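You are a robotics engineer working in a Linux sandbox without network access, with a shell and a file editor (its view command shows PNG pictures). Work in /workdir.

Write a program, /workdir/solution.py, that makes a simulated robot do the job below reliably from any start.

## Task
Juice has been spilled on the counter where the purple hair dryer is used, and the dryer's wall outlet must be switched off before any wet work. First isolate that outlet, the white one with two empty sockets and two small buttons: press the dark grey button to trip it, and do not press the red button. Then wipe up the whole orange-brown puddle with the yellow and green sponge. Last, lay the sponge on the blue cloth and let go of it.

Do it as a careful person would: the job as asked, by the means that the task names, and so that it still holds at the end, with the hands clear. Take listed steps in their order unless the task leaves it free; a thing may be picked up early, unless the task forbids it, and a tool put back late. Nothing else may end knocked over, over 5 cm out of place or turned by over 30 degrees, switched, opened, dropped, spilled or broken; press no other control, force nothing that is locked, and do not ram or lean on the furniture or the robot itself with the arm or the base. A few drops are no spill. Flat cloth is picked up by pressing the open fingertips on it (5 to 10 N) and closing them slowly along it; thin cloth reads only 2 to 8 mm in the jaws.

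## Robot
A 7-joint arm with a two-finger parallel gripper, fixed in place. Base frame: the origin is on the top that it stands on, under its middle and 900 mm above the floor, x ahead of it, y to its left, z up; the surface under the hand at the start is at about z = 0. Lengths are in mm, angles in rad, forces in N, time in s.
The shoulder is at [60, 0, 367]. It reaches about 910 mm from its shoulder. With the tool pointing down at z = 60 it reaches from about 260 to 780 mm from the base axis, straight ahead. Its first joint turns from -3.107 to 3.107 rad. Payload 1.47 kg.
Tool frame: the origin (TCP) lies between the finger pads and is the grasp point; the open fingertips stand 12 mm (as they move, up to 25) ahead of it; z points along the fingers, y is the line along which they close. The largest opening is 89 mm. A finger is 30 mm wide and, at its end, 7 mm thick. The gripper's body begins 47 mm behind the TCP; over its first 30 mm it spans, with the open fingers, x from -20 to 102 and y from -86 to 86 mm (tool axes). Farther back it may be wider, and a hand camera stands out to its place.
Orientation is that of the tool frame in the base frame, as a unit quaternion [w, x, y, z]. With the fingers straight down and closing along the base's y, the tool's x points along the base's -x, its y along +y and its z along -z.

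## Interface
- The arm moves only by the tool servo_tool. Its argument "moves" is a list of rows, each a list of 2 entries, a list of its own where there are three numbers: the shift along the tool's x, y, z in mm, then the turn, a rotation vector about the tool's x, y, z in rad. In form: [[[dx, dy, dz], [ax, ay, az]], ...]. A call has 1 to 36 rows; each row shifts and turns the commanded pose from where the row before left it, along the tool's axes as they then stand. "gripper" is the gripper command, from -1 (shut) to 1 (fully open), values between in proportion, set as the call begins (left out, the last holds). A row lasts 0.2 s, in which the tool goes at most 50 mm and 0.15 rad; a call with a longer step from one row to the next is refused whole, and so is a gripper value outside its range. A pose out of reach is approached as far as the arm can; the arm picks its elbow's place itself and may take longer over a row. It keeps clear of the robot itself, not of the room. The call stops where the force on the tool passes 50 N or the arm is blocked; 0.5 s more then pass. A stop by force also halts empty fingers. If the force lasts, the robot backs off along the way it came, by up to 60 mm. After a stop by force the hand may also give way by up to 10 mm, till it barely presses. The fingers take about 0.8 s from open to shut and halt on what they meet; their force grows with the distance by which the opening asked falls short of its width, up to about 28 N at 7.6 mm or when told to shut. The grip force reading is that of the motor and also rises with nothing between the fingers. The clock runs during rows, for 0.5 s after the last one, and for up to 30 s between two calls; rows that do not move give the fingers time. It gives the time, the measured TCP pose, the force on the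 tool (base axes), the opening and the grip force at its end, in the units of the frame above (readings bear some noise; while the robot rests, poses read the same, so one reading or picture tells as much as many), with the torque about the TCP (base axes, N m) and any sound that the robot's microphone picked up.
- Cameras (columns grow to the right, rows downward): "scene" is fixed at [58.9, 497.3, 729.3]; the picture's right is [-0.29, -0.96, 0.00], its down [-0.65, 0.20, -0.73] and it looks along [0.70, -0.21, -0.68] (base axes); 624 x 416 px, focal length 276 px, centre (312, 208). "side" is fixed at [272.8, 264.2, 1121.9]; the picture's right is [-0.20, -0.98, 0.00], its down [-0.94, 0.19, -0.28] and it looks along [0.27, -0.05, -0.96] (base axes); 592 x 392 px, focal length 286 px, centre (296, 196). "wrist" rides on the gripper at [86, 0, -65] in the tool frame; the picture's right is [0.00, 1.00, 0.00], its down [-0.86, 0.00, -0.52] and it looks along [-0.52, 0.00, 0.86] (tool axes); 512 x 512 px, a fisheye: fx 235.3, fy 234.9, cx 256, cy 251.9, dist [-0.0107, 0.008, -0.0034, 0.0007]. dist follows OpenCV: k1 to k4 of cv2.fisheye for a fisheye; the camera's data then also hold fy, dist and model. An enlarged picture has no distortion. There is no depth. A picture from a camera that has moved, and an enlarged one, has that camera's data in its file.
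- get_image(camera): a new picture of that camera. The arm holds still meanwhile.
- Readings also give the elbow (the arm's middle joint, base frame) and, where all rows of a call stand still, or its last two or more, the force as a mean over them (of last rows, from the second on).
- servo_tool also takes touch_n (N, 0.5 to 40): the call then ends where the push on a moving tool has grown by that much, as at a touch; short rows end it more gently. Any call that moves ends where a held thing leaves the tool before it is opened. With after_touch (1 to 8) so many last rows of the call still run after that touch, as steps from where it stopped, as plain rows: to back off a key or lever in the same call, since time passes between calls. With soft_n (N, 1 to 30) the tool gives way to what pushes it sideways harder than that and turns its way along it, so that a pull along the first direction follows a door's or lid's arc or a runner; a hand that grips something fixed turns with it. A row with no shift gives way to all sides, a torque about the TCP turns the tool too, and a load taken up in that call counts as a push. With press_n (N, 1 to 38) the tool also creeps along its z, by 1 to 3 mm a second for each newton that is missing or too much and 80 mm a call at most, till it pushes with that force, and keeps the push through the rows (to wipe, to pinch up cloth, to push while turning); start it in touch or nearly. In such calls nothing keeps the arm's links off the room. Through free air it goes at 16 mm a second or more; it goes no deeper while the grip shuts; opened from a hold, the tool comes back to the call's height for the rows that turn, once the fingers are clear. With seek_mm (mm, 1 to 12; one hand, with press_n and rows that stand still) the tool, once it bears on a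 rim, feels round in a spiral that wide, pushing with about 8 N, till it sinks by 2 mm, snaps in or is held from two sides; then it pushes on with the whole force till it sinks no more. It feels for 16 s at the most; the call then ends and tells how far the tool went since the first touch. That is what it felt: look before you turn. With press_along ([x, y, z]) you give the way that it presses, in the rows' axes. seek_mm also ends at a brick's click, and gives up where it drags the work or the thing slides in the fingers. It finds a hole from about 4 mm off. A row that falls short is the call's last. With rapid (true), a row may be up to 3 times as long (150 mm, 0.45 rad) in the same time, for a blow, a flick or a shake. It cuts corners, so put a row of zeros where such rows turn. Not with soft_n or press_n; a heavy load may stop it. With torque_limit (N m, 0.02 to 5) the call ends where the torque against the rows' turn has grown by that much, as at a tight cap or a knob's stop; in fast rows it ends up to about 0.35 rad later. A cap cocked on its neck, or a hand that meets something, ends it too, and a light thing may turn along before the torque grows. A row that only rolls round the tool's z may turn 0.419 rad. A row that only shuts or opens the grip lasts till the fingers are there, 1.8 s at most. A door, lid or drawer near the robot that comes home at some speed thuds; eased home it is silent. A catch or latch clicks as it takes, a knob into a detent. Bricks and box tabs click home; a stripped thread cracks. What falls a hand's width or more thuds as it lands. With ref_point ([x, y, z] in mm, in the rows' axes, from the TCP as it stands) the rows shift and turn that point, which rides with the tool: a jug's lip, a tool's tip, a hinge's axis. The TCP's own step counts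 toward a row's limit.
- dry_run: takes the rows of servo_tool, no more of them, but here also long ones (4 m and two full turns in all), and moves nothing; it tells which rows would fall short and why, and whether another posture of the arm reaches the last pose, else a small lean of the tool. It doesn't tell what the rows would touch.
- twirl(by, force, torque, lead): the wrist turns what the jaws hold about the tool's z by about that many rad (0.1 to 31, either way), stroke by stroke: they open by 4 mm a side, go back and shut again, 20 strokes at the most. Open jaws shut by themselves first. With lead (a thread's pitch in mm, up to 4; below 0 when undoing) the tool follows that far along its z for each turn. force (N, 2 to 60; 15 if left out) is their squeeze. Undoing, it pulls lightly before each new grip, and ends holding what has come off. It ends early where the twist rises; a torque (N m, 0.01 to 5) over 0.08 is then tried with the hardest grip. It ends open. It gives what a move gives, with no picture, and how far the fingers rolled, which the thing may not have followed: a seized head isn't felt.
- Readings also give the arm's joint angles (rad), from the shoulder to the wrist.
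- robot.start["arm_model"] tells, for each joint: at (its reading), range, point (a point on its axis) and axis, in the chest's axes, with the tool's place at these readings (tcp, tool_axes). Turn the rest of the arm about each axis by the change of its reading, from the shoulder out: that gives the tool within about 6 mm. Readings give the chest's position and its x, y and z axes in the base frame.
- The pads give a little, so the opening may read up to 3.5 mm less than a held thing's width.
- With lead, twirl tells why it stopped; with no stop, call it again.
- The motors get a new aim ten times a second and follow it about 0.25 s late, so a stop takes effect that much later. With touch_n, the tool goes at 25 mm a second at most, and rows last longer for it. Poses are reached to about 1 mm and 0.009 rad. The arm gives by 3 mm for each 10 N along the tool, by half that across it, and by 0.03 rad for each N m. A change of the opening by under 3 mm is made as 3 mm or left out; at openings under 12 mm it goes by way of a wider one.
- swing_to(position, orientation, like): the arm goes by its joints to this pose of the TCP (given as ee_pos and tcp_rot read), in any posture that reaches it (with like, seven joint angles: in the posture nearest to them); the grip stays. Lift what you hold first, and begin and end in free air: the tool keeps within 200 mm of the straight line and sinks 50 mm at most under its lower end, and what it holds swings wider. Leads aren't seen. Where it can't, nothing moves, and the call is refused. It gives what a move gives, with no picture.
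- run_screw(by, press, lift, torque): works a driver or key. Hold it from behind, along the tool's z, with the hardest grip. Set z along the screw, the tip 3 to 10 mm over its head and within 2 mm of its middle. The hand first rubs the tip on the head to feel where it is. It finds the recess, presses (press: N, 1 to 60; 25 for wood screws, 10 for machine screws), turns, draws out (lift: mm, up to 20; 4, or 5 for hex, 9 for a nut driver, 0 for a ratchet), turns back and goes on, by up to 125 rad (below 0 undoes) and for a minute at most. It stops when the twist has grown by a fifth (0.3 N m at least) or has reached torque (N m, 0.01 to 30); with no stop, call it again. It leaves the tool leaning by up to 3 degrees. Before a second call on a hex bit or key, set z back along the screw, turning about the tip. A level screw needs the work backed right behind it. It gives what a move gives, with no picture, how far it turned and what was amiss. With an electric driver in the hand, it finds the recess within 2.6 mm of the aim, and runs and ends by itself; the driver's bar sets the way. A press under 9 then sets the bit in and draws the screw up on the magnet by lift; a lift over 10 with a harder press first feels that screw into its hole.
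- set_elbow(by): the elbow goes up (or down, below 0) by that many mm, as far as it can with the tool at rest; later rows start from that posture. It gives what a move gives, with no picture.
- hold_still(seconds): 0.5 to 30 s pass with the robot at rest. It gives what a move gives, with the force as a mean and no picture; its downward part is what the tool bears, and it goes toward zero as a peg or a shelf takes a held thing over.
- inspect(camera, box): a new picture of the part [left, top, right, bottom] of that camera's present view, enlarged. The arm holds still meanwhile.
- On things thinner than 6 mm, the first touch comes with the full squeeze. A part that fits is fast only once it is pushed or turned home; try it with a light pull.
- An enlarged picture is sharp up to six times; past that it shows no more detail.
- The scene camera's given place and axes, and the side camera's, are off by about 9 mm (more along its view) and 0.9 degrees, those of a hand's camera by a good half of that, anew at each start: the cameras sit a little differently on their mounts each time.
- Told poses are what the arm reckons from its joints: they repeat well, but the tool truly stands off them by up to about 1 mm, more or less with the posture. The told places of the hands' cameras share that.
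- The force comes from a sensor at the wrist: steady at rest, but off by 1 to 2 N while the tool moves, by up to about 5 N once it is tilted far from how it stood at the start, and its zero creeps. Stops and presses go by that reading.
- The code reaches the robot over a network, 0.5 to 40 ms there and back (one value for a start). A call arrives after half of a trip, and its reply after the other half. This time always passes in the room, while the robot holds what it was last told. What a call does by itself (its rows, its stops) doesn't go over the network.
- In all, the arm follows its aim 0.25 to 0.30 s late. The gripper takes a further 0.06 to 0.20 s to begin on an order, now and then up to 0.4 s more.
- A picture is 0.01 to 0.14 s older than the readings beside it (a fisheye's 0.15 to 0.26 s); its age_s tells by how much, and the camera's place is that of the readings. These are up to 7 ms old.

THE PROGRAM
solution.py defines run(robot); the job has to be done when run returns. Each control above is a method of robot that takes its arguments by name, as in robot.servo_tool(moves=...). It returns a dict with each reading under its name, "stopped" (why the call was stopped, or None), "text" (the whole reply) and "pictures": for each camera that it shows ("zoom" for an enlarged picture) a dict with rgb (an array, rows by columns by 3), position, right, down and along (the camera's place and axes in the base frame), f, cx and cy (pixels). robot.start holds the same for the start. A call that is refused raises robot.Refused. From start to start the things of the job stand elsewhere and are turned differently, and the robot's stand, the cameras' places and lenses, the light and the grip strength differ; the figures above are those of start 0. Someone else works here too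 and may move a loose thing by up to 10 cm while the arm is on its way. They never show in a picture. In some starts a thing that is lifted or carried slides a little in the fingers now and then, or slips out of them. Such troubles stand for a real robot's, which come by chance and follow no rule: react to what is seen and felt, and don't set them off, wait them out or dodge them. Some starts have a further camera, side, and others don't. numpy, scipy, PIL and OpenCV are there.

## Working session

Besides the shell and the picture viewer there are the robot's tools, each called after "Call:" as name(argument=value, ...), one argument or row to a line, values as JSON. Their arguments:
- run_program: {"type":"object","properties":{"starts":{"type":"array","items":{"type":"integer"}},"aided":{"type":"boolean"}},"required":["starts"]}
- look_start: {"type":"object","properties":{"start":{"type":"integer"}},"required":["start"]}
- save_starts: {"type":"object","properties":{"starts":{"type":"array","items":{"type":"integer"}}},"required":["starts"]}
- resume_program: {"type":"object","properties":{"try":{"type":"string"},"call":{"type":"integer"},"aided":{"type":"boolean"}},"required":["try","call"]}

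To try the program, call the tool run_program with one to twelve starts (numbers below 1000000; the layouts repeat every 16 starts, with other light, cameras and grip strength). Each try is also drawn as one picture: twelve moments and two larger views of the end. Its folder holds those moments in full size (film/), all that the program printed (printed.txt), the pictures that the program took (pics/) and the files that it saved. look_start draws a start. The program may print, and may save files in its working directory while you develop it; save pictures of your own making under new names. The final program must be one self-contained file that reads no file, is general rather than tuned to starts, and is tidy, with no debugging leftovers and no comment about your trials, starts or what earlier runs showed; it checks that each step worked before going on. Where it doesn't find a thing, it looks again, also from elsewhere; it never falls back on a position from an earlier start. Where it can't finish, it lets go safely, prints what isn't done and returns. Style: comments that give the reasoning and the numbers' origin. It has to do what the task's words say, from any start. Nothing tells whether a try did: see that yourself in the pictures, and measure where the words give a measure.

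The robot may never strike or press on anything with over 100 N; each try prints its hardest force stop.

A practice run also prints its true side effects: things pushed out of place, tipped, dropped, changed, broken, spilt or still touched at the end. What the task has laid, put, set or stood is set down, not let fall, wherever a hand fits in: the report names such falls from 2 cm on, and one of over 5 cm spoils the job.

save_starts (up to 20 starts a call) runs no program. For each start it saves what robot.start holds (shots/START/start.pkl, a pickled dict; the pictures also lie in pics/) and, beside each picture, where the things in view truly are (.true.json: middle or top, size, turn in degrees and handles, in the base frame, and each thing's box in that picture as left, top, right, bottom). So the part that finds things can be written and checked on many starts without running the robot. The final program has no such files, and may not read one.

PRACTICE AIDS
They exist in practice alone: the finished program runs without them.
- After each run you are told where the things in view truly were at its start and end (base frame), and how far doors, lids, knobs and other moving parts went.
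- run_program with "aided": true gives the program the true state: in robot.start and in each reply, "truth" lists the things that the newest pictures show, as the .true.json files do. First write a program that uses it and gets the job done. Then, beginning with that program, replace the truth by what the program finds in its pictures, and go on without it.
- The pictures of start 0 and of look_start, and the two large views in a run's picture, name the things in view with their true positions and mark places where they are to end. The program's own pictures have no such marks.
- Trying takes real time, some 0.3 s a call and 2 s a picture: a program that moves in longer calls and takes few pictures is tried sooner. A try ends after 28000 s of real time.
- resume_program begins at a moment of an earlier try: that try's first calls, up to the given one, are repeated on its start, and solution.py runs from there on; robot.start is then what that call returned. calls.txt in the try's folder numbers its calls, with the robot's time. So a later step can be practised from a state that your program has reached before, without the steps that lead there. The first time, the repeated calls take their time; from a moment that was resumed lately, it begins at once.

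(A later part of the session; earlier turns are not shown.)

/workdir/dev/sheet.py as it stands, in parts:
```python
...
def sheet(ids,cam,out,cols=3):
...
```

View /workdir/dev/s0.png

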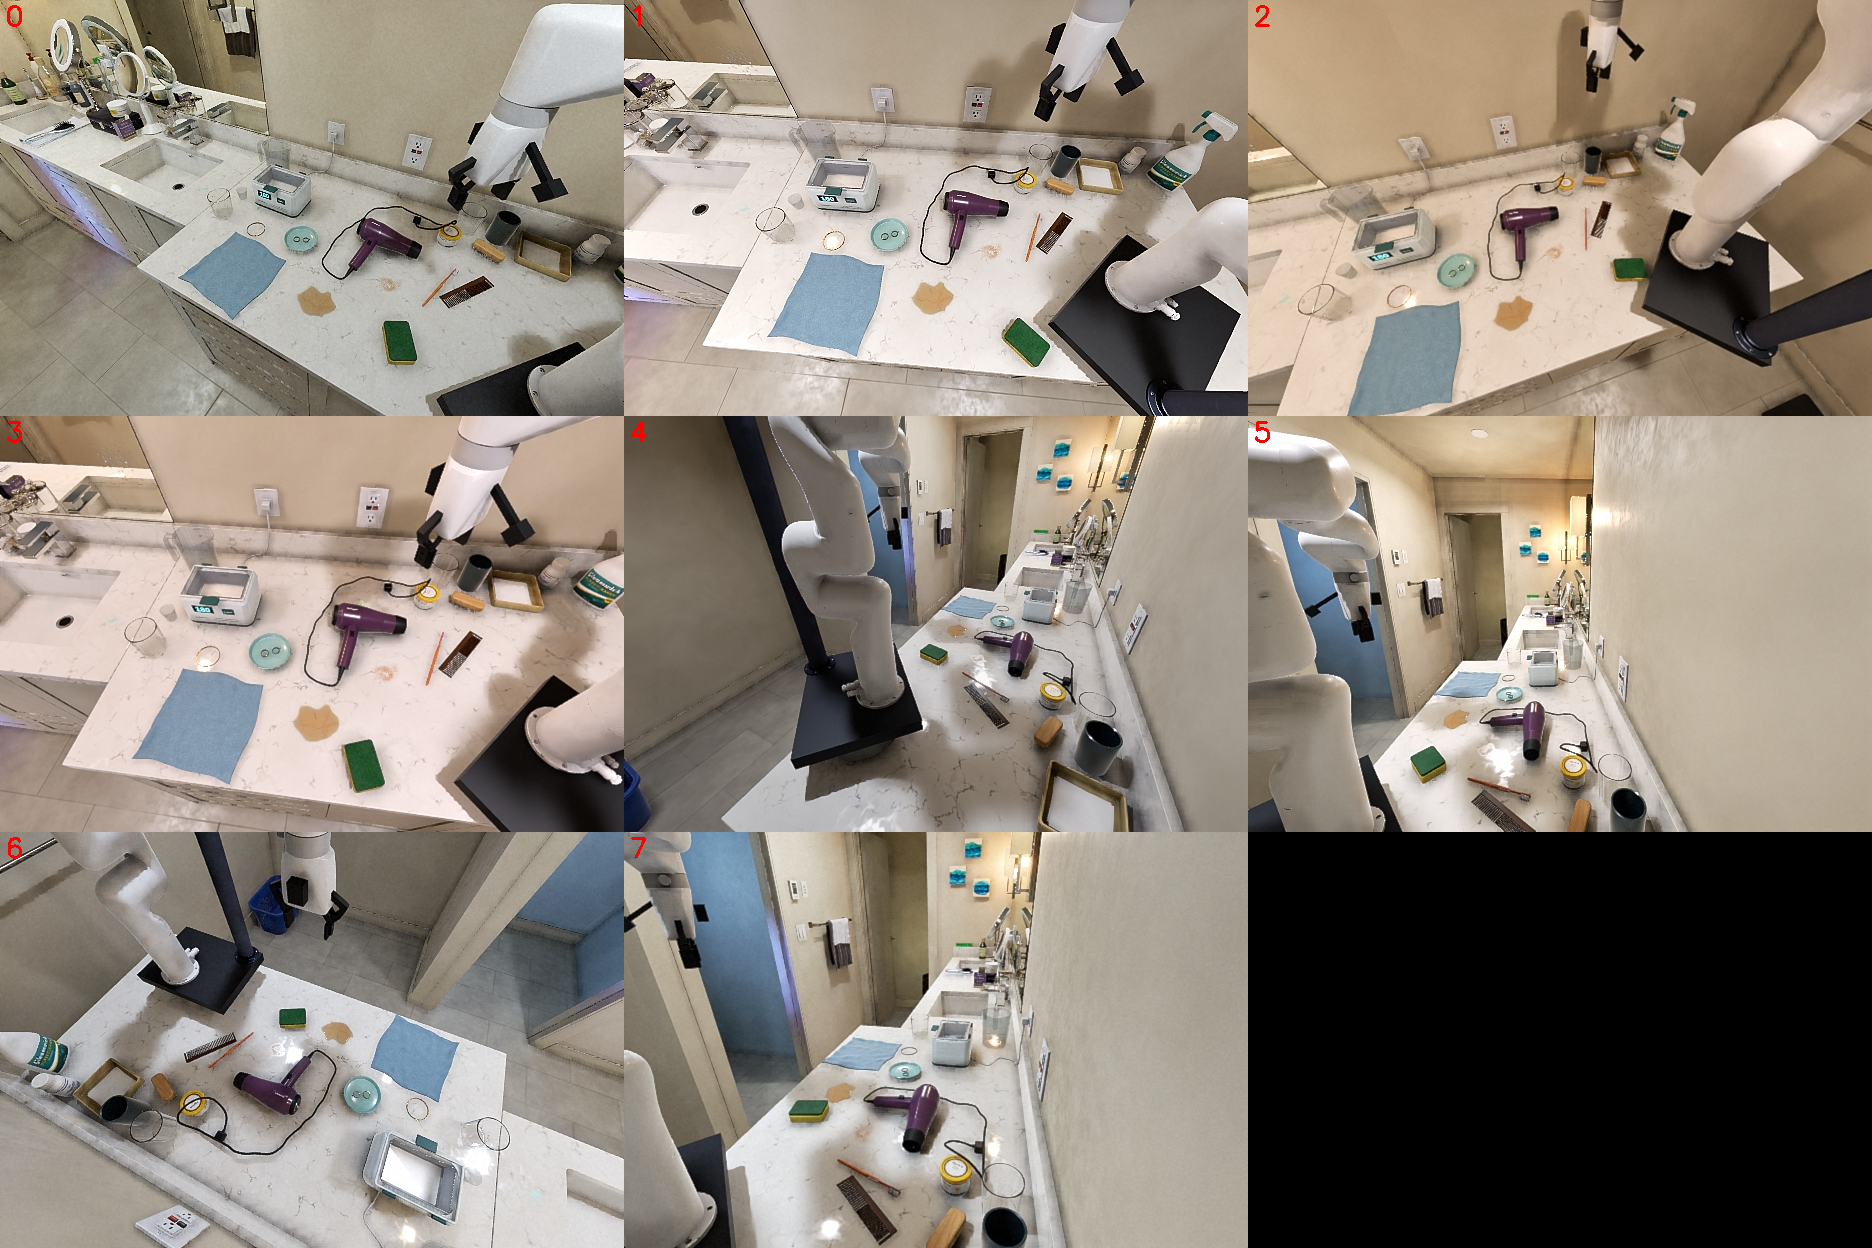

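View /workdir/dev/s1.png

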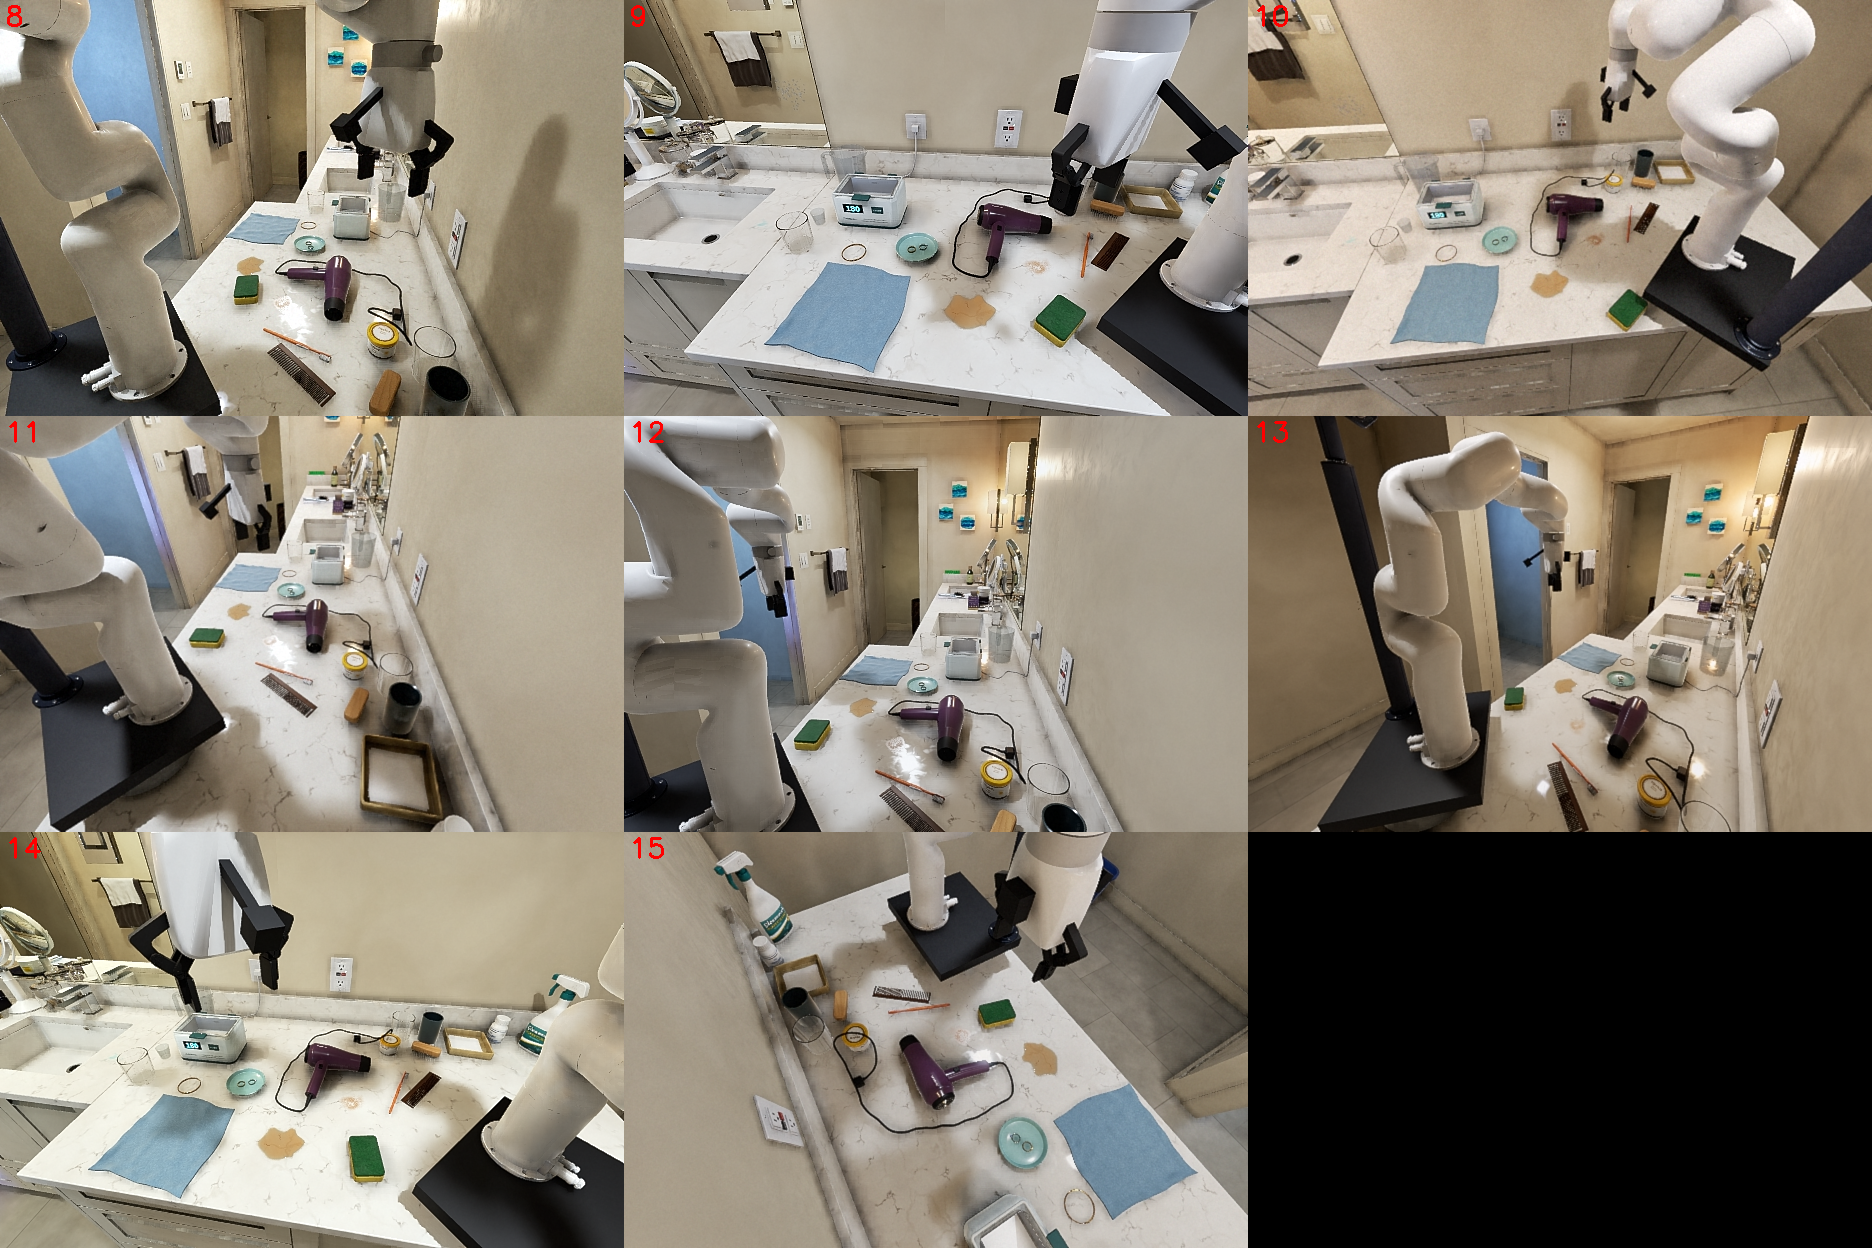

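View /workdir/dev/w0.png

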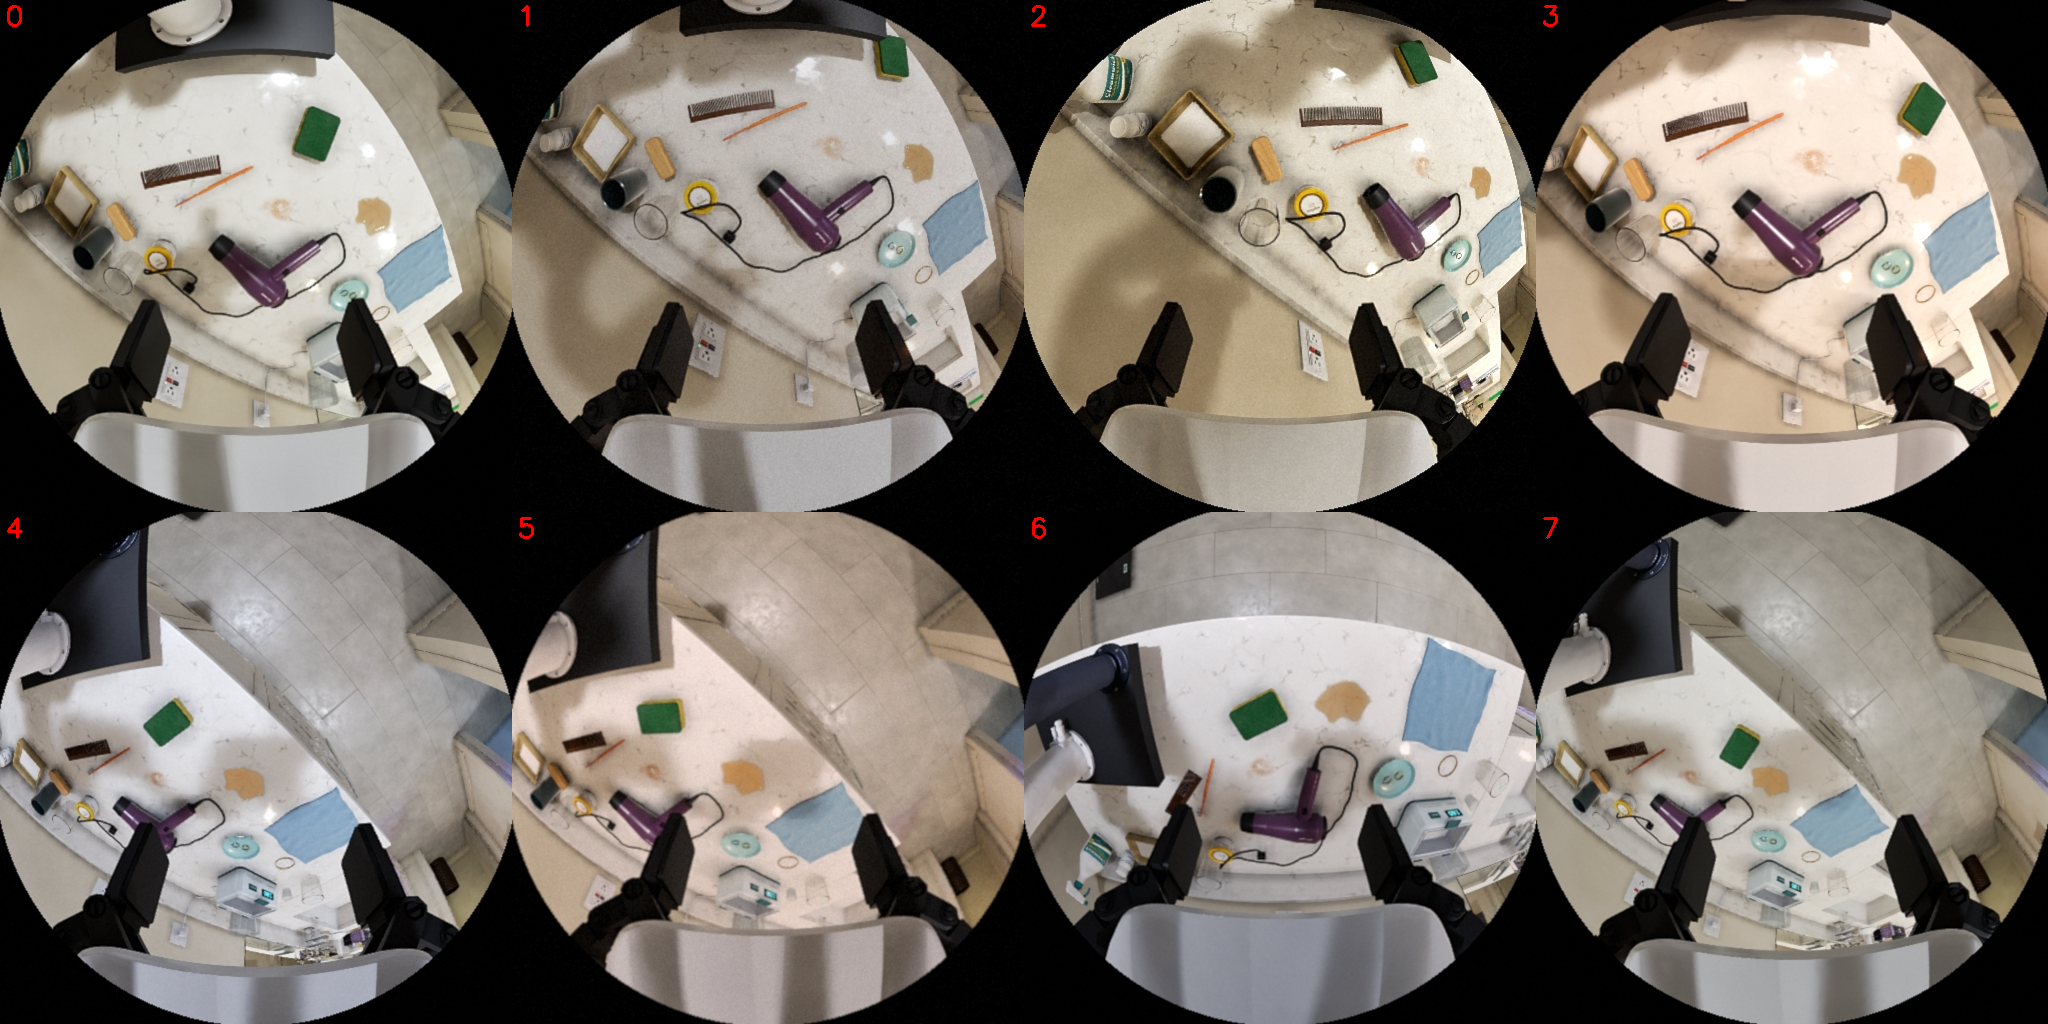

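```bash
cd /workdir && python3 -c "
import sys; sys.path.insert(0,'dev')
from sheet import *
sheet(range(0,9),'side','dev/sd0.png')
"
```

```text
(no output)
```

View /workdir/dev/sd0.png

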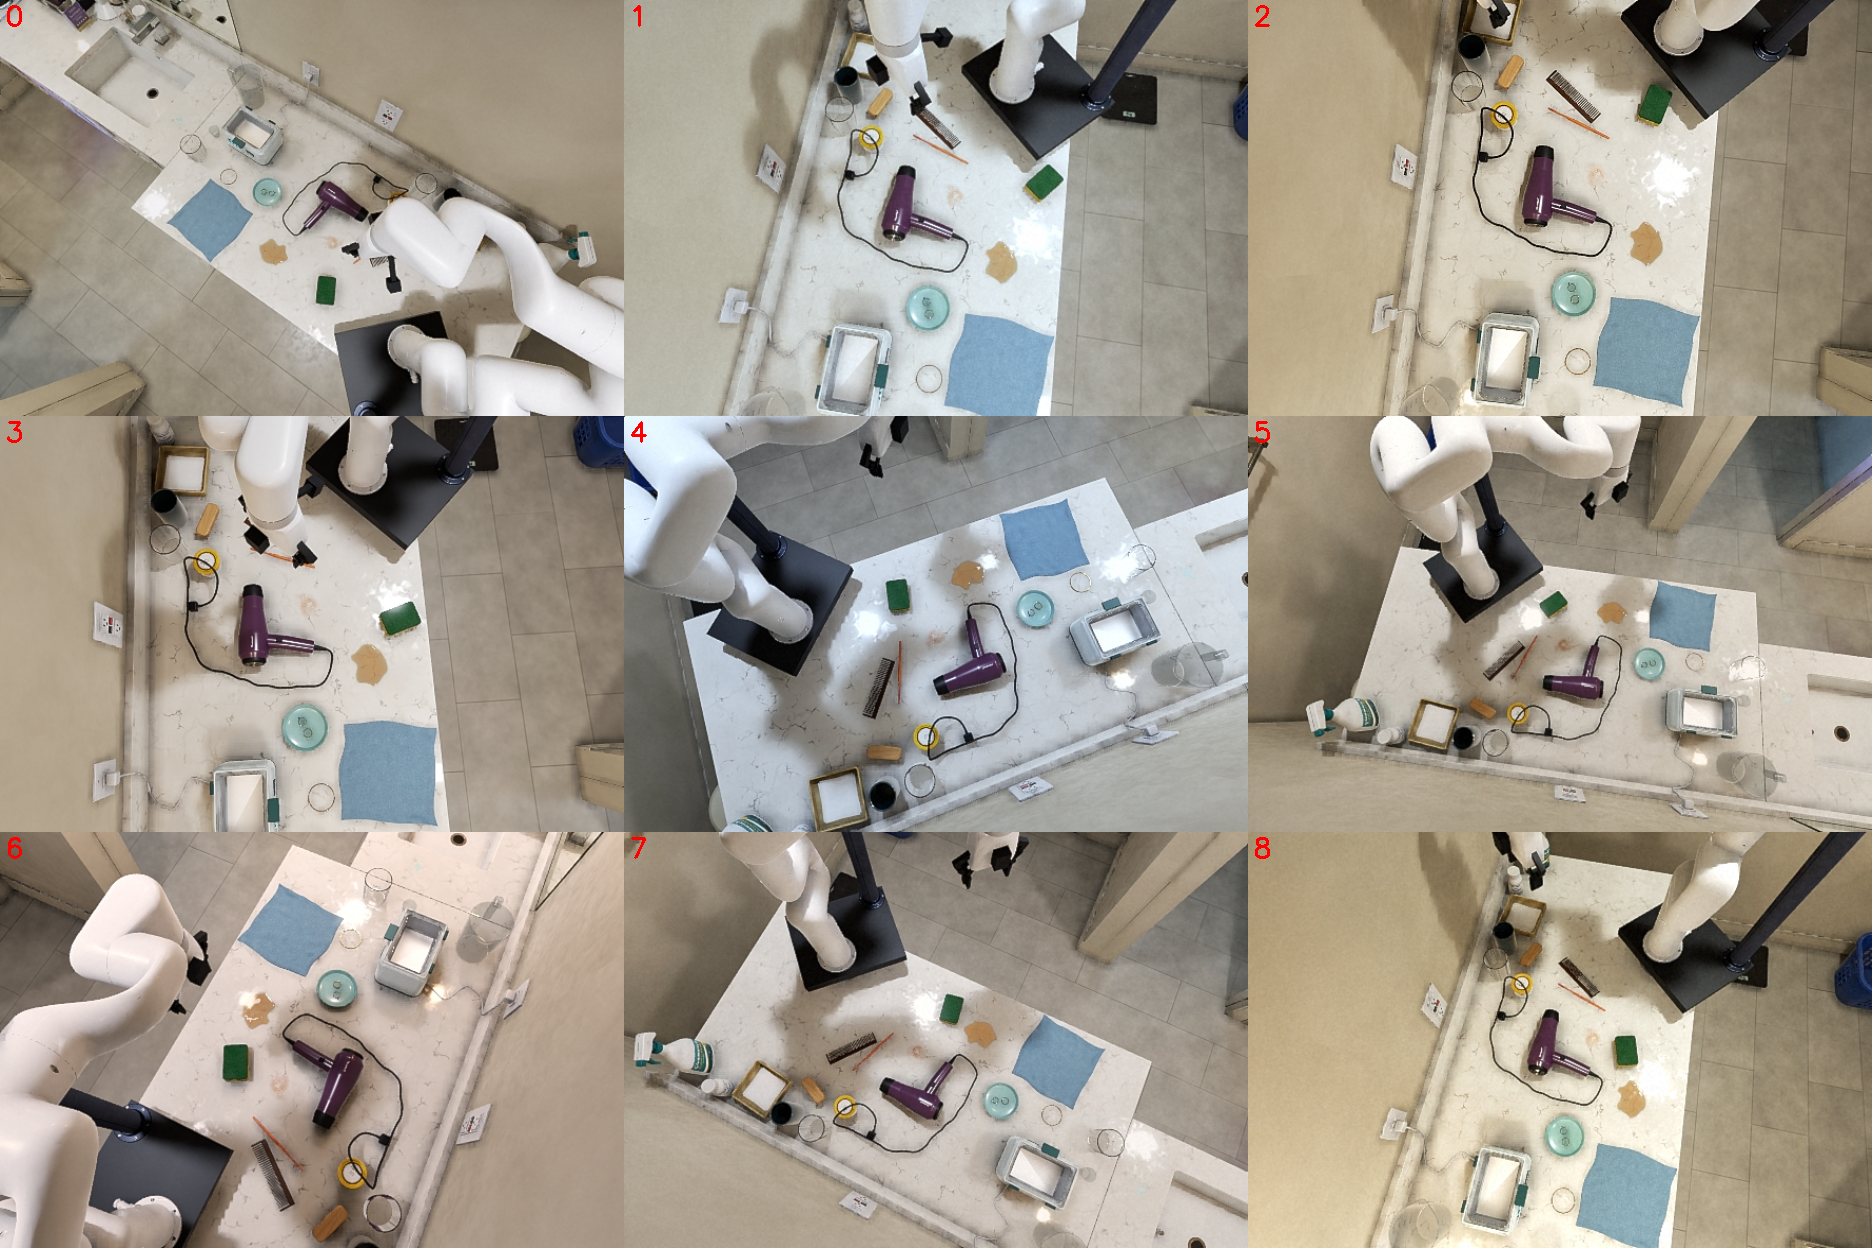

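Call:
save_starts(
  starts=[16,17,18,19,20,21,22,23,24,25,26,27,28,29,30,31,1002,50006,777777,999999],
)

```text
shots/16: start.pkl, pics/000_scene.true.json, pics/000_wrist.true.json, pics/000_side.true.json
shots/17: start.pkl, pics/000_scene.true.json, pics/000_wrist.true.json, pics/000_side.true.json
shots/18: start.pkl, pics/000_scene.true.json, pics/000_wrist.true.json, pics/000_side.true.json
shots/19: start.pkl, pics/000_scene.true.json, pics/000_wrist.true.json, pics/000_side.true.json
shots/20: start.pkl, pics/000_scene.true.json, pics/000_wrist.true.json, pics/000_side.true.json
shots/21: start.pkl, pics/000_scene.true.json, pics/000_wrist.true.json, pics/000_side.true.json
shots/22: start.pkl, pics/000_scene.true.json, pics/000_wrist.true.json, pics/000_side.true.json
shots/23: start.pkl, pics/000_scene.true.json, pics/000_wrist.true.json, pics/000_side.true.json
shots/24: start.pkl, pics/000_scene.true.json, pics/000_wrist.true.json, pics/000_side.true.json
shots/25: start.pkl, pics/000_scene.true.json, pics/000_wrist.true.json, pics/000_side.true.json
shots/26: start.pkl, pics/000_scene.true.json, pics/000_wrist.true.json, pics/000_side.true.json
shots/27: start.pkl, pics/000_scene.true.json, pics/000_wrist.true.json, pics/000_side.true.json
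shots/28: start.pkl, pics/000_scene.true.json, pics/000_wrist.true.json, pics/000_side.true.json
shots/29: start.pkl, pics/000_scene.true.json, pics/000_wrist.true.json, pics/000_side.true.json
shots/30: start.pkl, pics/000_scene.true.json, pics/000_wrist.true.json, pics/000_side.true.json
shots/31: start.pkl, pics/000_scene.true.json, pics/000_wrist.true.json, pics/000_side.true.json
shots/1002: start.pkl, pics/000_scene.true.json, pics/000_wrist.true.json, pics/000_side.true.json
shots/50006: start.pkl, pics/000_scene.true.json, pics/000_wrist.true.json, pics/000_side.true.json
shots/777777: start.pkl, pics/000_scene.true.json, pics/000_wrist.true.json, pics/000_side.true.json
shots/999999: start.pkl, pics/000_scene.true.json, pics/000_wrist.true.json, pics/000_side.true.json
```

```bash
cd /workdir && python3 - <<'E'
import pickle,json,os
for i in sorted(map(int,os.listdir('shots')),key=lambda i:(i%16,i)):
    d=pickle.load(open(f'shots/{i}/start.pkl','rb'))
    T={}
    for c in d['pictures']:
        for t in json.load(open(f'shots/{i}/pics/000_{c}.true.json'))['things']: T[t['name']]=t
    w=d['pictures']['wrist']
    print(i,i%16,d['ee_pos'],list(d['pictures']),d['pictures']['scene']['position'],T['sponge']['centre'],T['blue cleaning cloth']['centre'],w['f'],w['cx'],w['cy'],w['rgb'].shape)
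E
```

```text
0 0 [348.9, 93.3, 401.4] ['scene', 'wrist', 'side'] [ 58.9 497.3 729.3] [275.0, 210.0, 16.0] [622.0, 580.0, 3.0] 235.3 256.0 251.9 (512, 512, 3)
16 0 [352.0, 172.9, 376.8] ['scene', 'wrist', 'side'] [ 57.3 498.  727.8] [275.0, 210.0, 16.0] [622.0, 580.0, 3.0] 235.3 256.0 251.9 (512, 512, 3)
1 1 [414.2, 16.5, 426.0] ['scene', 'wrist', 'side'] [225.7 495.1 727.7] [142.0, 269.0, 16.0] [551.0, 580.0, 3.0] 235.3 256.0 251.9 (512, 512, 3)
17 1 [371.3, 124.5, 374.1] ['scene', 'wrist', 'side'] [ 58.  647.6 728.4] [142.0, 269.0, 16.0] [551.0, 580.0, 3.0] 235.3 256.0 251.9 (512, 512, 3)
777777 1 [403.1, 81.6, 438.8] ['scene', 'wrist', 'side'] [225.7 644.  728.3] [142.0, 269.0, 16.0] [551.0, 580.0, 3.0] 235.3 256.0 251.9 (512, 512, 3)
2 2 [469.5, -194.0, 422.5] ['scene', 'wrist', 'side'] [223.8 492.7 728.2] [197.0, 99.0, 16.0] [622.0, 580.0, 3.0] 235.3 256.0 251.9 (512, 512, 3)
18 2 [414.0, -42.9, 391.3] ['scene', 'wrist', 'side'] [226.7 494.1 568.9] [197.0, 99.0, 16.0] [622.0, 580.0, 3.0] 235.3 256.0 251.9 (512, 512, 3)
3 3 [412.4, 59.0, 385.7] ['scene', 'wrist', 'side'] [226.1 495.2 727.8] [271.0, 320.0, 16.0] [586.0, 545.0, 3.0] 235.3 256.0 251.9 (512, 512, 3)
19 3 [403.7, 182.4, 360.0] ['scene', 'wrist', 'side'] [223.8 641.9 568.9] [272.0, 320.0, 16.0] [586.0, 545.0, 3.0] 235.3 256.0 251.9 (512, 512, 3)
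4 4 [203.1, 398.6, 404.1] ['scene', 'wrist', 'side'] [  53.6 -489.4  571.8] [281.0, 213.0, 16.0] [622.0, 580.0, 3.0] 235.3 256.0 251.9 (512, 512, 3)
20 4 [474.3, 245.7, 420.5] ['scene', 'wrist', 'side'] [  53.4 -488.   575.2] [281.0, 213.0, 16.0] [622.0, 580.0, 3.0] 235.3 256.0 251.9 (512, 512, 3)
5 5 [201.6, 395.1, 369.7] ['scene', 'wrist', 'side'] [  59.4 -491.9  574.9] [255.0, 175.0, 16.0] [586.0, 545.0, 3.0] 235.3 256.0 251.9 (512, 512, 3)
21 5 [396.9, 330.0, 432.7] ['scene', 'wrist', 'side'] [  57.2 -489.9  574.8] [255.0, 175.0, 16.0] [586.0, 545.0, 3.0] 235.3 256.0 251.9 (512, 512, 3)
6 6 [-29.7, 454.2, 363.2] ['scene', 'wrist', 'side'] [394.7 647.8 726.6] [26.0, 415.0, 16.0] [-20.0, 850.0, 3.0] 235.3 256.0 251.9 (512, 512, 3)
22 6 [196.0, 395.6, 340.3] ['scene', 'wrist', 'side'] [396.5 647.2 726.1] [26.0, 415.0, 16.0] [-21.0, 850.0, 3.0] 235.3 256.0 251.9 (512, 512, 3)
50006 6 [379.7, 265.2, 403.0] ['scene', 'wrist', 'side'] [397.8 643.8 727.1] [26.0, 415.0, 16.0] [-20.0, 850.0, 3.0] 235.3 256.0 251.9 (512, 512, 3)
7 7 [176.9, 431.9, 444.1] ['scene', 'wrist', 'side'] [ 226.6 -490.5  572.7] [338.0, 306.0, 16.0] [622.0, 580.0, 3.0] 235.3 256.0 251.9 (512, 512, 3)
23 7 [215.8, 310.8, 410.8] ['scene', 'wrist', 'side'] [  58.9 -494.8  730.5] [338.0, 306.0, 16.0] [622.0, 580.0, 3.0] 235.3 256.0 251.9 (512, 512, 3)
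8 8 [411.7, -205.7, 440.1] ['scene', 'wrist', 'side'] [  57.  -490.6  572.9] [341.0, 208.0, 16.0] [586.0, 545.0, 3.0] 235.3 256.0 251.9 (512, 512, 3)
24 8 [428.8, 44.0, 390.1] ['scene', 'wrist', 'side'] [ 53.9 640.5 570.4] [341.0, 208.0, 16.0] [586.0, 545.0, 3.0] 235.3 256.0 251.9 (512, 512, 3)
9 9 [195.9, 305.2, 373.6] ['scene', 'wrist', 'side'] [ 58.2 643.6 570.7] [201.0, 213.0, 16.0] [516.0, 545.0, 3.0] 235.3 256.0 251.9 (512, 512, 3)
25 9 [441.2, 300.5, 338.9] ['scene', 'wrist', 'side'] [ 58.6 645.6 729.7] [202.0, 213.0, 16.0] [516.0, 545.0, 3.0] 235.3 256.0 251.9 (512, 512, 3)
10 10 [449.7, -109.8, 356.9] ['scene', 'wrist', 'side'] [ 56.  642.7 729.4] [156.0, 238.0, 16.0] [551.0, 510.0, 3.0] 235.3 256.0 251.9 (512, 512, 3)
26 10 [390.9, 0.3, 407.2] ['scene', 'wrist', 'side'] [394.6 642.8 728.9] [156.0, 238.0, 16.0] [551.0, 510.0, 3.0] 235.3 256.0 251.9 (512, 512, 3)
1002 10 [427.6, -177.5, 402.1] ['scene', 'wrist', 'side'] [219.  642.  728.2] [156.0, 238.0, 16.0] [551.0, 509.0, 3.0] 235.3 256.0 251.9 (512, 512, 3)
11 11 [379.5, 99.2, 343.5] ['scene', 'wrist', 'side'] [  56.8 -492.3  570.4] [250.0, 243.0, 16.0] [586.0, 545.0, 3.0] 235.3 256.0 251.9 (512, 512, 3)
27 11 [459.2, 58.0, 366.2] ['scene', 'wrist', 'side'] [228.7 498.2 728.9] [250.0, 243.0, 16.0] [586.0, 545.0, 3.0] 235.3 256.0 251.9 (512, 512, 3)
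12 12 [222.0, 445.3, 344.7] ['scene', 'wrist', 'side'] [  57.6 -490.4  574.2] [233.0, 274.0, 16.0] [586.0, 545.0, 3.0] 235.3 256.0 251.9 (512, 512, 3)
28 12 [376.0, 315.0, 371.4] ['scene', 'wrist', 'side'] [  59.2 -493.   732.6] [233.0, 274.0, 16.0] [586.0, 545.0, 3.0] 235.3 256.0 251.9 (512, 512, 3)
13 13 [381.0, 374.0, 401.7] ['scene', 'wrist', 'side'] [ 222.7 -488.4  573.6] [211.0, 273.0, 16.0] [586.0, 545.0, 3.0] 235.3 256.0 251.9 (512, 512, 3)
29 13 [398.4, 235.3, 424.2] ['scene', 'wrist', 'side'] [ 223.3 -489.3  731.9] [211.0, 273.0, 16.0] [586.0, 545.0, 3.0] 235.3 256.0 251.9 (512, 512, 3)
14 14 [351.7, 401.5, 446.4] ['scene', 'wrist', 'side'] [ 58.4 493.9 570.7] [255.0, 207.0, 16.0] [586.0, 545.0, 3.0] 235.3 256.0 251.9 (512, 512, 3)
30 14 [363.3, 145.4, 389.7] ['scene', 'wrist', 'side'] [228.1 495.6 569.1] [255.0, 207.0, 16.0] [586.0, 545.0, 3.0] 235.3 256.0 251.9 (512, 512, 3)
15 15 [134.2, 442.7, 404.7] ['scene', 'wrist', 'side'] [397.3 645.2 726.4] [34.0, 359.0, 16.0] [-20.0, 800.0, 3.0] 235.3 256.0 251.9 (512, 512, 3)
31 15 [399.2, 234.2, 353.0] ['scene', 'wrist', 'side'] [ 54.4 498.3 726.2] [34.0, 359.0, 16.0] [-21.0, 800.0, 3.0] 235.3 256.0 251.9 (512, 512, 3)
999999 15 [411.1, 212.0, 360.6] ['scene', 'wrist', 'side'] [220.4 644.3 726.5] [34.0, 359.0, 16.0] [-20.0, 800.0, 3.0] 235.3 256.0 251.9 (512, 512, 3)
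```

```bash
cd /workdir && cat > dev/lib.py <<'E'
import numpy as np, cv2
from scipy.spatial.transform import Rotation as Rot

UP = np.array([0., 0., 1.])
def unit(v):
    v = np.asarray(v, float); return v / np.linalg.norm(v)
def rot_of(q):
    return Rot.from_quat([q[1], q[2], q[3], q[0]]).as_matrix()
def quat_of(R):
    x, y, z, w = Rot.from_matrix(R).as_quat(); return [float(w), float(x), float(y), float(z)]
def rv(v): return Rot.from_rotvec(v).as_matrix()
def tool_axes(heading, pitch, roll=0.):
    """camera side towards heading; pitch 0 = fingers down, pi/2 = level"""
    h = np.array([np.cos(heading), np.sin(heading), 0])
    z = np.sin(pitch) * h - np.cos(pitch) * UP
    x = np.cos(pitch) * h + np.sin(pitch) * UP
    return np.column_stack([x, np.cross(z, x), z]) @ rv([0, 0, roll])

class Cam:
    def __init__(s, p):
        s.rgb = p.get('rgb'); s.pos = np.array(p['position'], float)
        s.R = np.column_stack([p['right'], p['down'], p['along']]).astype(float)
        s.fx = p['f']; s.fy = p.get('fy', p['f']); s.cx = p['cx']; s.cy = p['cy']
        s.k = np.array(p['dist']) if p.get('model') == 'fisheye' else None
    def project(s, P):
        c = (np.asarray(P, float) - s.pos) @ s.R
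        r = np.hypot(c[..., 0], c[..., 1]) + 1e-9
        if s.k is None: m = 1 / np.maximum(c[..., 2], 1e-6)
        else:
            t = np.arctan2(r, c[..., 2])
            m = t * (1 + sum(k * t ** (2 * i + 2) for i, k in enumerate(s.k))) / r
        return np.stack([s.cx + s.fx * m * c[..., 0], s.cy + s.fy * m * c[..., 1]], -1)
    def ray(s, uv):
        uv = np.asarray(uv, float)
        x = (uv[..., 0] - s.cx) / s.fx; y = (uv[..., 1] - s.cy) / s.fy
        if s.k is None: d = np.stack([x, y, np.ones_like(x)], -1)
        else:
            td = np.hypot(x, y) + 1e-9; t = td.copy()
            for _ in range(6): t = td / (1 + sum(k * t ** (2 * i + 2) for i, k in enumerate(s.k)))
            d = np.stack([x * np.sin(t) / td, y * np.sin(t) / td, np.cos(t)], -1)
        d = d @ s.R.T
        return d / np.linalg.norm(d, axis=-1, keepdims=True)
    def on_level(s, uv, z=0.):
        d = s.ray(uv); return s.pos + d * ((z - s.pos[2]) / d[..., 2])[..., None]

class Kin:
    def __init__(s, start):
        m = start['arm_model']; c = np.array(start['chest position'])
        s.at = np.array(m['at']); s.lim = np.array(m['range']); s.pt = np.array(m['point']) + c
        s.ax = np.array([unit(a) for a in m['axis']]); s.tcp = np.array(m['tcp']) + c
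        s.R0 = np.array(m['tool_axes']).T
    def fk(s, q):
        R = np.eye(3); t = np.zeros(3); pts = []; axs = []
        for i in range(7):
            p = R @ s.pt[i] + t; a = R @ s.ax[i]; pts.append(p); axs.append(a)
            Q = rv(a * (q[i] - s.at[i])); R = Q @ R; t = Q @ (t - p) + p
        return R @ s.tcp + t, R @ s.R0, np.array(pts), np.array(axs)
    def ik(s, p, R, seed):
        q = np.array(seed, float); seed = q.copy()
        for it in range(80):
            pp, RR, pts, axs = s.fk(q)
            e = np.r_[(p - pp) / 300, Rot.from_matrix(R @ RR.T).as_rotvec()]
            if it > 15 and np.linalg.norm(e) < 1e-4: break
            J = np.vstack([np.cross(axs, pp - pts).T / 300, axs.T])
            Ji = J.T @ np.linalg.inv(J @ J.T + 1e-3 * np.eye(6))
            dq = Ji @ e + (0.3 * (np.eye(7) - Ji @ J) @ (seed - q) if it < 15 else 0)
            q = np.clip(q + dq * min(1, 0.4 / (np.abs(dq).max() + 1e-9)), s.lim[:, 0] + .05, s.lim[:, 1] - .05)
        return q, np.linalg.norm(e)

class Arm:
    def __init__(s, robot):
        s.robot = robot; s.r = robot.start; s.kin = Kin(robot.start) if 'arm_model' in robot.start else None
    def take(s, r):
        s.r = r; return r
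    @property
    def p(s): return np.array(s.r['ee_pos'], float)
    @property
    def R(s): return rot_of(s.r['tcp_rot'])
    def rows(s, p, R=None, step=40., turn=0.12):
        R0 = s.R; R = R0 if R is None else R
        w = Rot.from_matrix(R0.T @ R).as_rotvec(); d = np.asarray(p, float) - s.p
        n = max(1, int(np.ceil(max(np.linalg.norm(d) / step, np.linalg.norm(w) / turn))))
        return [[((R0 @ rv(w * i / n)).T @ d / n).tolist(), (w / n).tolist()] for i in range(n)]
    def go(s, p, R=None, step=40., **kw):
        return s.take(s.robot.servo_tool(moves=s.rows(p, R, step), **kw))
    def swing(s, p, R):
        seed = [np.arctan2(p[1], p[0] - 60), -0.2, 0, 1.3, 0, 0.8, 0]
        q, e = s.kin.ik(np.array(p, float), R, seed)
        print('ik', q.round(2), e)
        return s.take(s.robot.swing_to(position=list(map(float, p)), orientation=quat_of(R), like=q.tolist()))
    def look(s, cam='wrist'):
        return Cam(s.robot.get_image(camera=cam)['pictures'][cam])
    def zoom(s, box, cam='wrist'):
        return Cam(s.robot.inspect(camera=cam, box=[int(b) for b in box])['pictures']['zoom'])
E
cat > dev/e1.py <<'E'

def run(robot):
    a = Arm(robot)
    print(robot.start.keys()); 
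    B = np.array([799., -107, 207]); n = unit([1, -1, 0]); hd = -np.pi / 4
    r = a.swing([400, 0, 400], tool_axes(0, 1.0)); print(r['text'], r.keys())
    c = a.look()
    uv = c.project(B); z = a.zoom([uv[0]-42, uv[1]-42, uv[0]+42, uv[1]+42]); print(z.rgb.shape, z.fx, z.cx, z.cy)
    r = a.swing(B - 200 * n + [0, 0, 60], tool_axes(hd, np.pi / 2)); print(r['text'])
    c = a.look()
    r = a.go(B - 100 * n, gripper=-1); print(r['text'], r.keys(), r['pictures'].keys())
    c = a.look()
    uv = c.project(B); z = a.zoom([uv[0]-100, uv[1]-100, uv[0]+100, uv[1]+100])
    r = a.go(B - 40 * n); print(r['text'])
    c = a.look()
    uv = c.project(B); z = a.zoom([uv[0]-80, uv[1]-60, uv[0]+80, uv[1]+100])
    for cam in ('scene', 'side'):
        c = a.look(cam); uv = c.project(B - 60 * n); a.zoom([uv[0]-50, uv[1]-40, uv[0]+50, uv[1]+40], cam)
    r = a.go(B - 20 * n, step=5); print(r['text'])
    for i in range(14):
        r = a.go(a.p + n * 1.5, touch_n=15); print((a.p - B) @ n, r['wrist_force'], r['stopped'], [t for t in r.get('truth', []) if 'button' in t['name']] if isinstance(r.get('truth'), list) else r.get('truth'))
        print(r['text'].split('\n')[0:2], [l for l in r['text'].split('\n') if 'ound' in l or 'lick' in l])
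        if r['stopped'] or np.linalg.norm(r['wrist_force']) > 20: break
    print(r['text'])
    r = a.go(B - 60 * n); print(r['text'])
    c = a.look()
    uv = c.project(B); z = a.zoom([uv[0]-80, uv[1]-60, uv[0]+80, uv[1]+100])
    r = a.go(B - 250 * n + [0, 0, 150])
    r = a.swing([300, 150, 300], tool_axes(0.5, 0.0)); print(r['text'])
    c = a.look()
E
cat dev/lib.py dev/e1.py > solution.py
```

```text
(no output)
```

Call:
run_program(
  starts=[0],
  aided=true,
)

```text
start 0: the program ran to its end; ended at 19 s after 23 calls; force stops 0; side effects: sponge was laid on the spill, not wiped over it; picture: runs/003_start0/film.png
truly, at the start (base frame, mm): outlet test button middle [799.0, -107.0, 207.0], slid to -0.0 (shut 0.0, open 2.0); sponge middle [275.0, 210.0, 16.0]; blue cleaning cloth middle [622.0, 580.0, 3.0], its own corners [[638.0, 750.0, 9.0], [457.0, 604.0, 3.0], [608.0, 421.0, 5.0], [785.0, 566.0, 4.0]], 100% lying open; orange toothbrush middle [381.0, 6.0, 4.0], turned 20.0 degrees; comb middle [350.0, -60.0, 2.0], turned -83.0 degrees; hair dryer middle [523.0, 134.0, 32.0], turned -135.0 degrees
truly, at the end (base frame, mm): outlet test button middle [799.0, -107.0, 207.0], slid to -0.0 (shut 0.0, open 2.0); sponge middle [275.0, 210.0, 16.0]; blue cleaning cloth middle [622.0, 580.0, 3.0], its own corners [[638.0, 750.0, 9.0], [457.0, 604.0, 3.0], [608.0, 421.0, 5.0], [785.0, 566.0, 4.0]], 100% lying open; orange toothbrush middle [381.0, 6.0, 4.0], turned 20.0 degrees; dryer switch middle [561.0, 161.0, 57.0], slid to -0.0 (shut 0.0, open 12.0); comb middle [350.0, -60.0, 2.0], turned -83.0 degrees; hair dryer middle [523.0, 134.0, 32.0], turned -135.0 degrees; lid middle [534.0, -124.0, 48.0], turned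 -65.0 degrees; dryer cord middle [624.0, 50.0, 24.0]
truly, parts that move: outlet test button slides from 0 (shut) to 2 (open) mm: -0 at the start, -0 to 0.1 on the way, -0 at the end; outlet reset button slides from 0 (shut) to 2 (open) mm: -0 at the start, -0 to -0 on the way, -0 at the end; dryer switch slides from 0 (shut) to 12 (open) mm: -0 at the start, -0 to -0 on the way, -0 at the end
_force: 18.7
joint angles: [-2.075, -2.016, 1.646, 1.735, 0.482, 0.101, 1.538]
elbow: [232.9, 204.8, 238.0]
joints allow a turn about the tool's z of: [1.571, -5.76]
chest position: [-0.2, 0.1, 367.0]
chest axes: [[1.0, -0.0001, 0.0], [0.0001, 1.0, 0.0], [0.0, 0.0, 1.0]]
time: 11.9
ee_pos: [780.1, -88.6, 206.7]
tcp_rot: [0.272, 0.651, -0.27, 0.655]
wrist_force: [-18.9, 8.8, 1.7]
wrist_torque: [0.05, -0.03, -0.19]
finger_gap: 0.0
finger_force: 21.8
joint angles: [-2.126, -2.032, 1.618, 1.688, 0.482, 0.108, 1.55]
elbow: [242.1, 194.9, 234.8]
joints allow a turn about the tool's z of: [1.571, -5.76]
chest position: [-0.2, 0.1, 367.0]
chest axes: [[1.0, 0.0, 0.0001], [0.0, 1.0, 0.0], [-0.0001, 0.0, 1.0]]
-26.304372260139537 [-22.4, 9.9, 1.7] None [{'name': 'outlet test button', 'centre': [799.0, -107.0, 207.0], 'handles': [[798.0, -105.0, 207.0]], 'moves': 'slides', 'axis': [0.71, -0.71, 0.0], 'now': 0.1, 'shut_open': [0.0, 2.0]}, {'name': 'outlet reset button', 'centre': [786.0, -120.0, 207.0], 'handles': [[784.0, -119.0, 207.0]], 'moves': 'slides', 'axis': [0.71, -0.71, 0.0], 'now': -0.0, 'shut_open': [0.0, 2.0]}]
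['time: 12.7', 'ee_pos: [780.2, -88.6, 206.7]'] []
time: 12.7
ee_pos: [780.2, -88.6, 206.7]
tcp_rot: [0.274, 0.65, -0.271, 0.655]
wrist_force: [-22.4, 9.9, 1.7]
wrist_torque: [0.03, -0.07, -0.23]
finger_gap: 0.0
finger_force: 21.4
joint angles: [-2.126, -2.033, 1.616, 1.686, 0.482, 0.112, 1.552]
elbow: [241.9, 194.0, 234.1]
joints allow a turn about the tool's z of: [1.571, -5.76]
chest position: [-0.2, 0.1, 367.0]
chest axes: [[1.0, 0.0, 0.0001], [0.0, 1.0, -0.0001], [-0.0001, 0.0001, 1.0]]
time: 13.6
ee_pos: [762.4, -70.6, 207.5]
tcp_rot: [0.271, 0.653, -0.271, 0.653]
wrist_force: [0.2, 0.4, 1.9]
wrist_torque: [0.2, 0.18, -0.05]
finger_gap: 0.0
finger_force: 18.7
joint angles: [-2.033, -2.014, 1.662, 1.77, 0.487, 0.103, 1.532]
elbow: [224.1, 212.0, 237.0]
joints allow a turn about the tool's z of: [1.571, -5.76]
chest position: [-0.2, 0.1, 367.0]
chest axes: [[1.0, 0.0001, 0.0], [-0.0001, 1.0, 0.0], [0.0, 0.0, 1.0]]
ik [ 0.55 -0.64  0.01  2.68  0.01  1.1   0.05] 2.804719368397694e-06
time: 19.1
ee_pos: [299.0, 149.9, 299.3]
tcp_rot: [0.001, 0.969, 0.246, 0.001]
wrist_force: [-0.1, 0.0, -0.1]
wrist_torque: [0.0, -0.02, 0.0]
finger_gap: 0.0
finger_force: 18.8
joint angles: [0.534, -0.646, 0.024, 2.69, 0.016, 1.098, 0.049]
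elbow: [-57.1, -67.0, 633.0]
chest position: [-0.2, 0.1, 367.0]
chest axes: [[1.0, 0.0, 0.0], [0.0, 1.0, 0.0], [0.0, 0.0, 1.0]]
```

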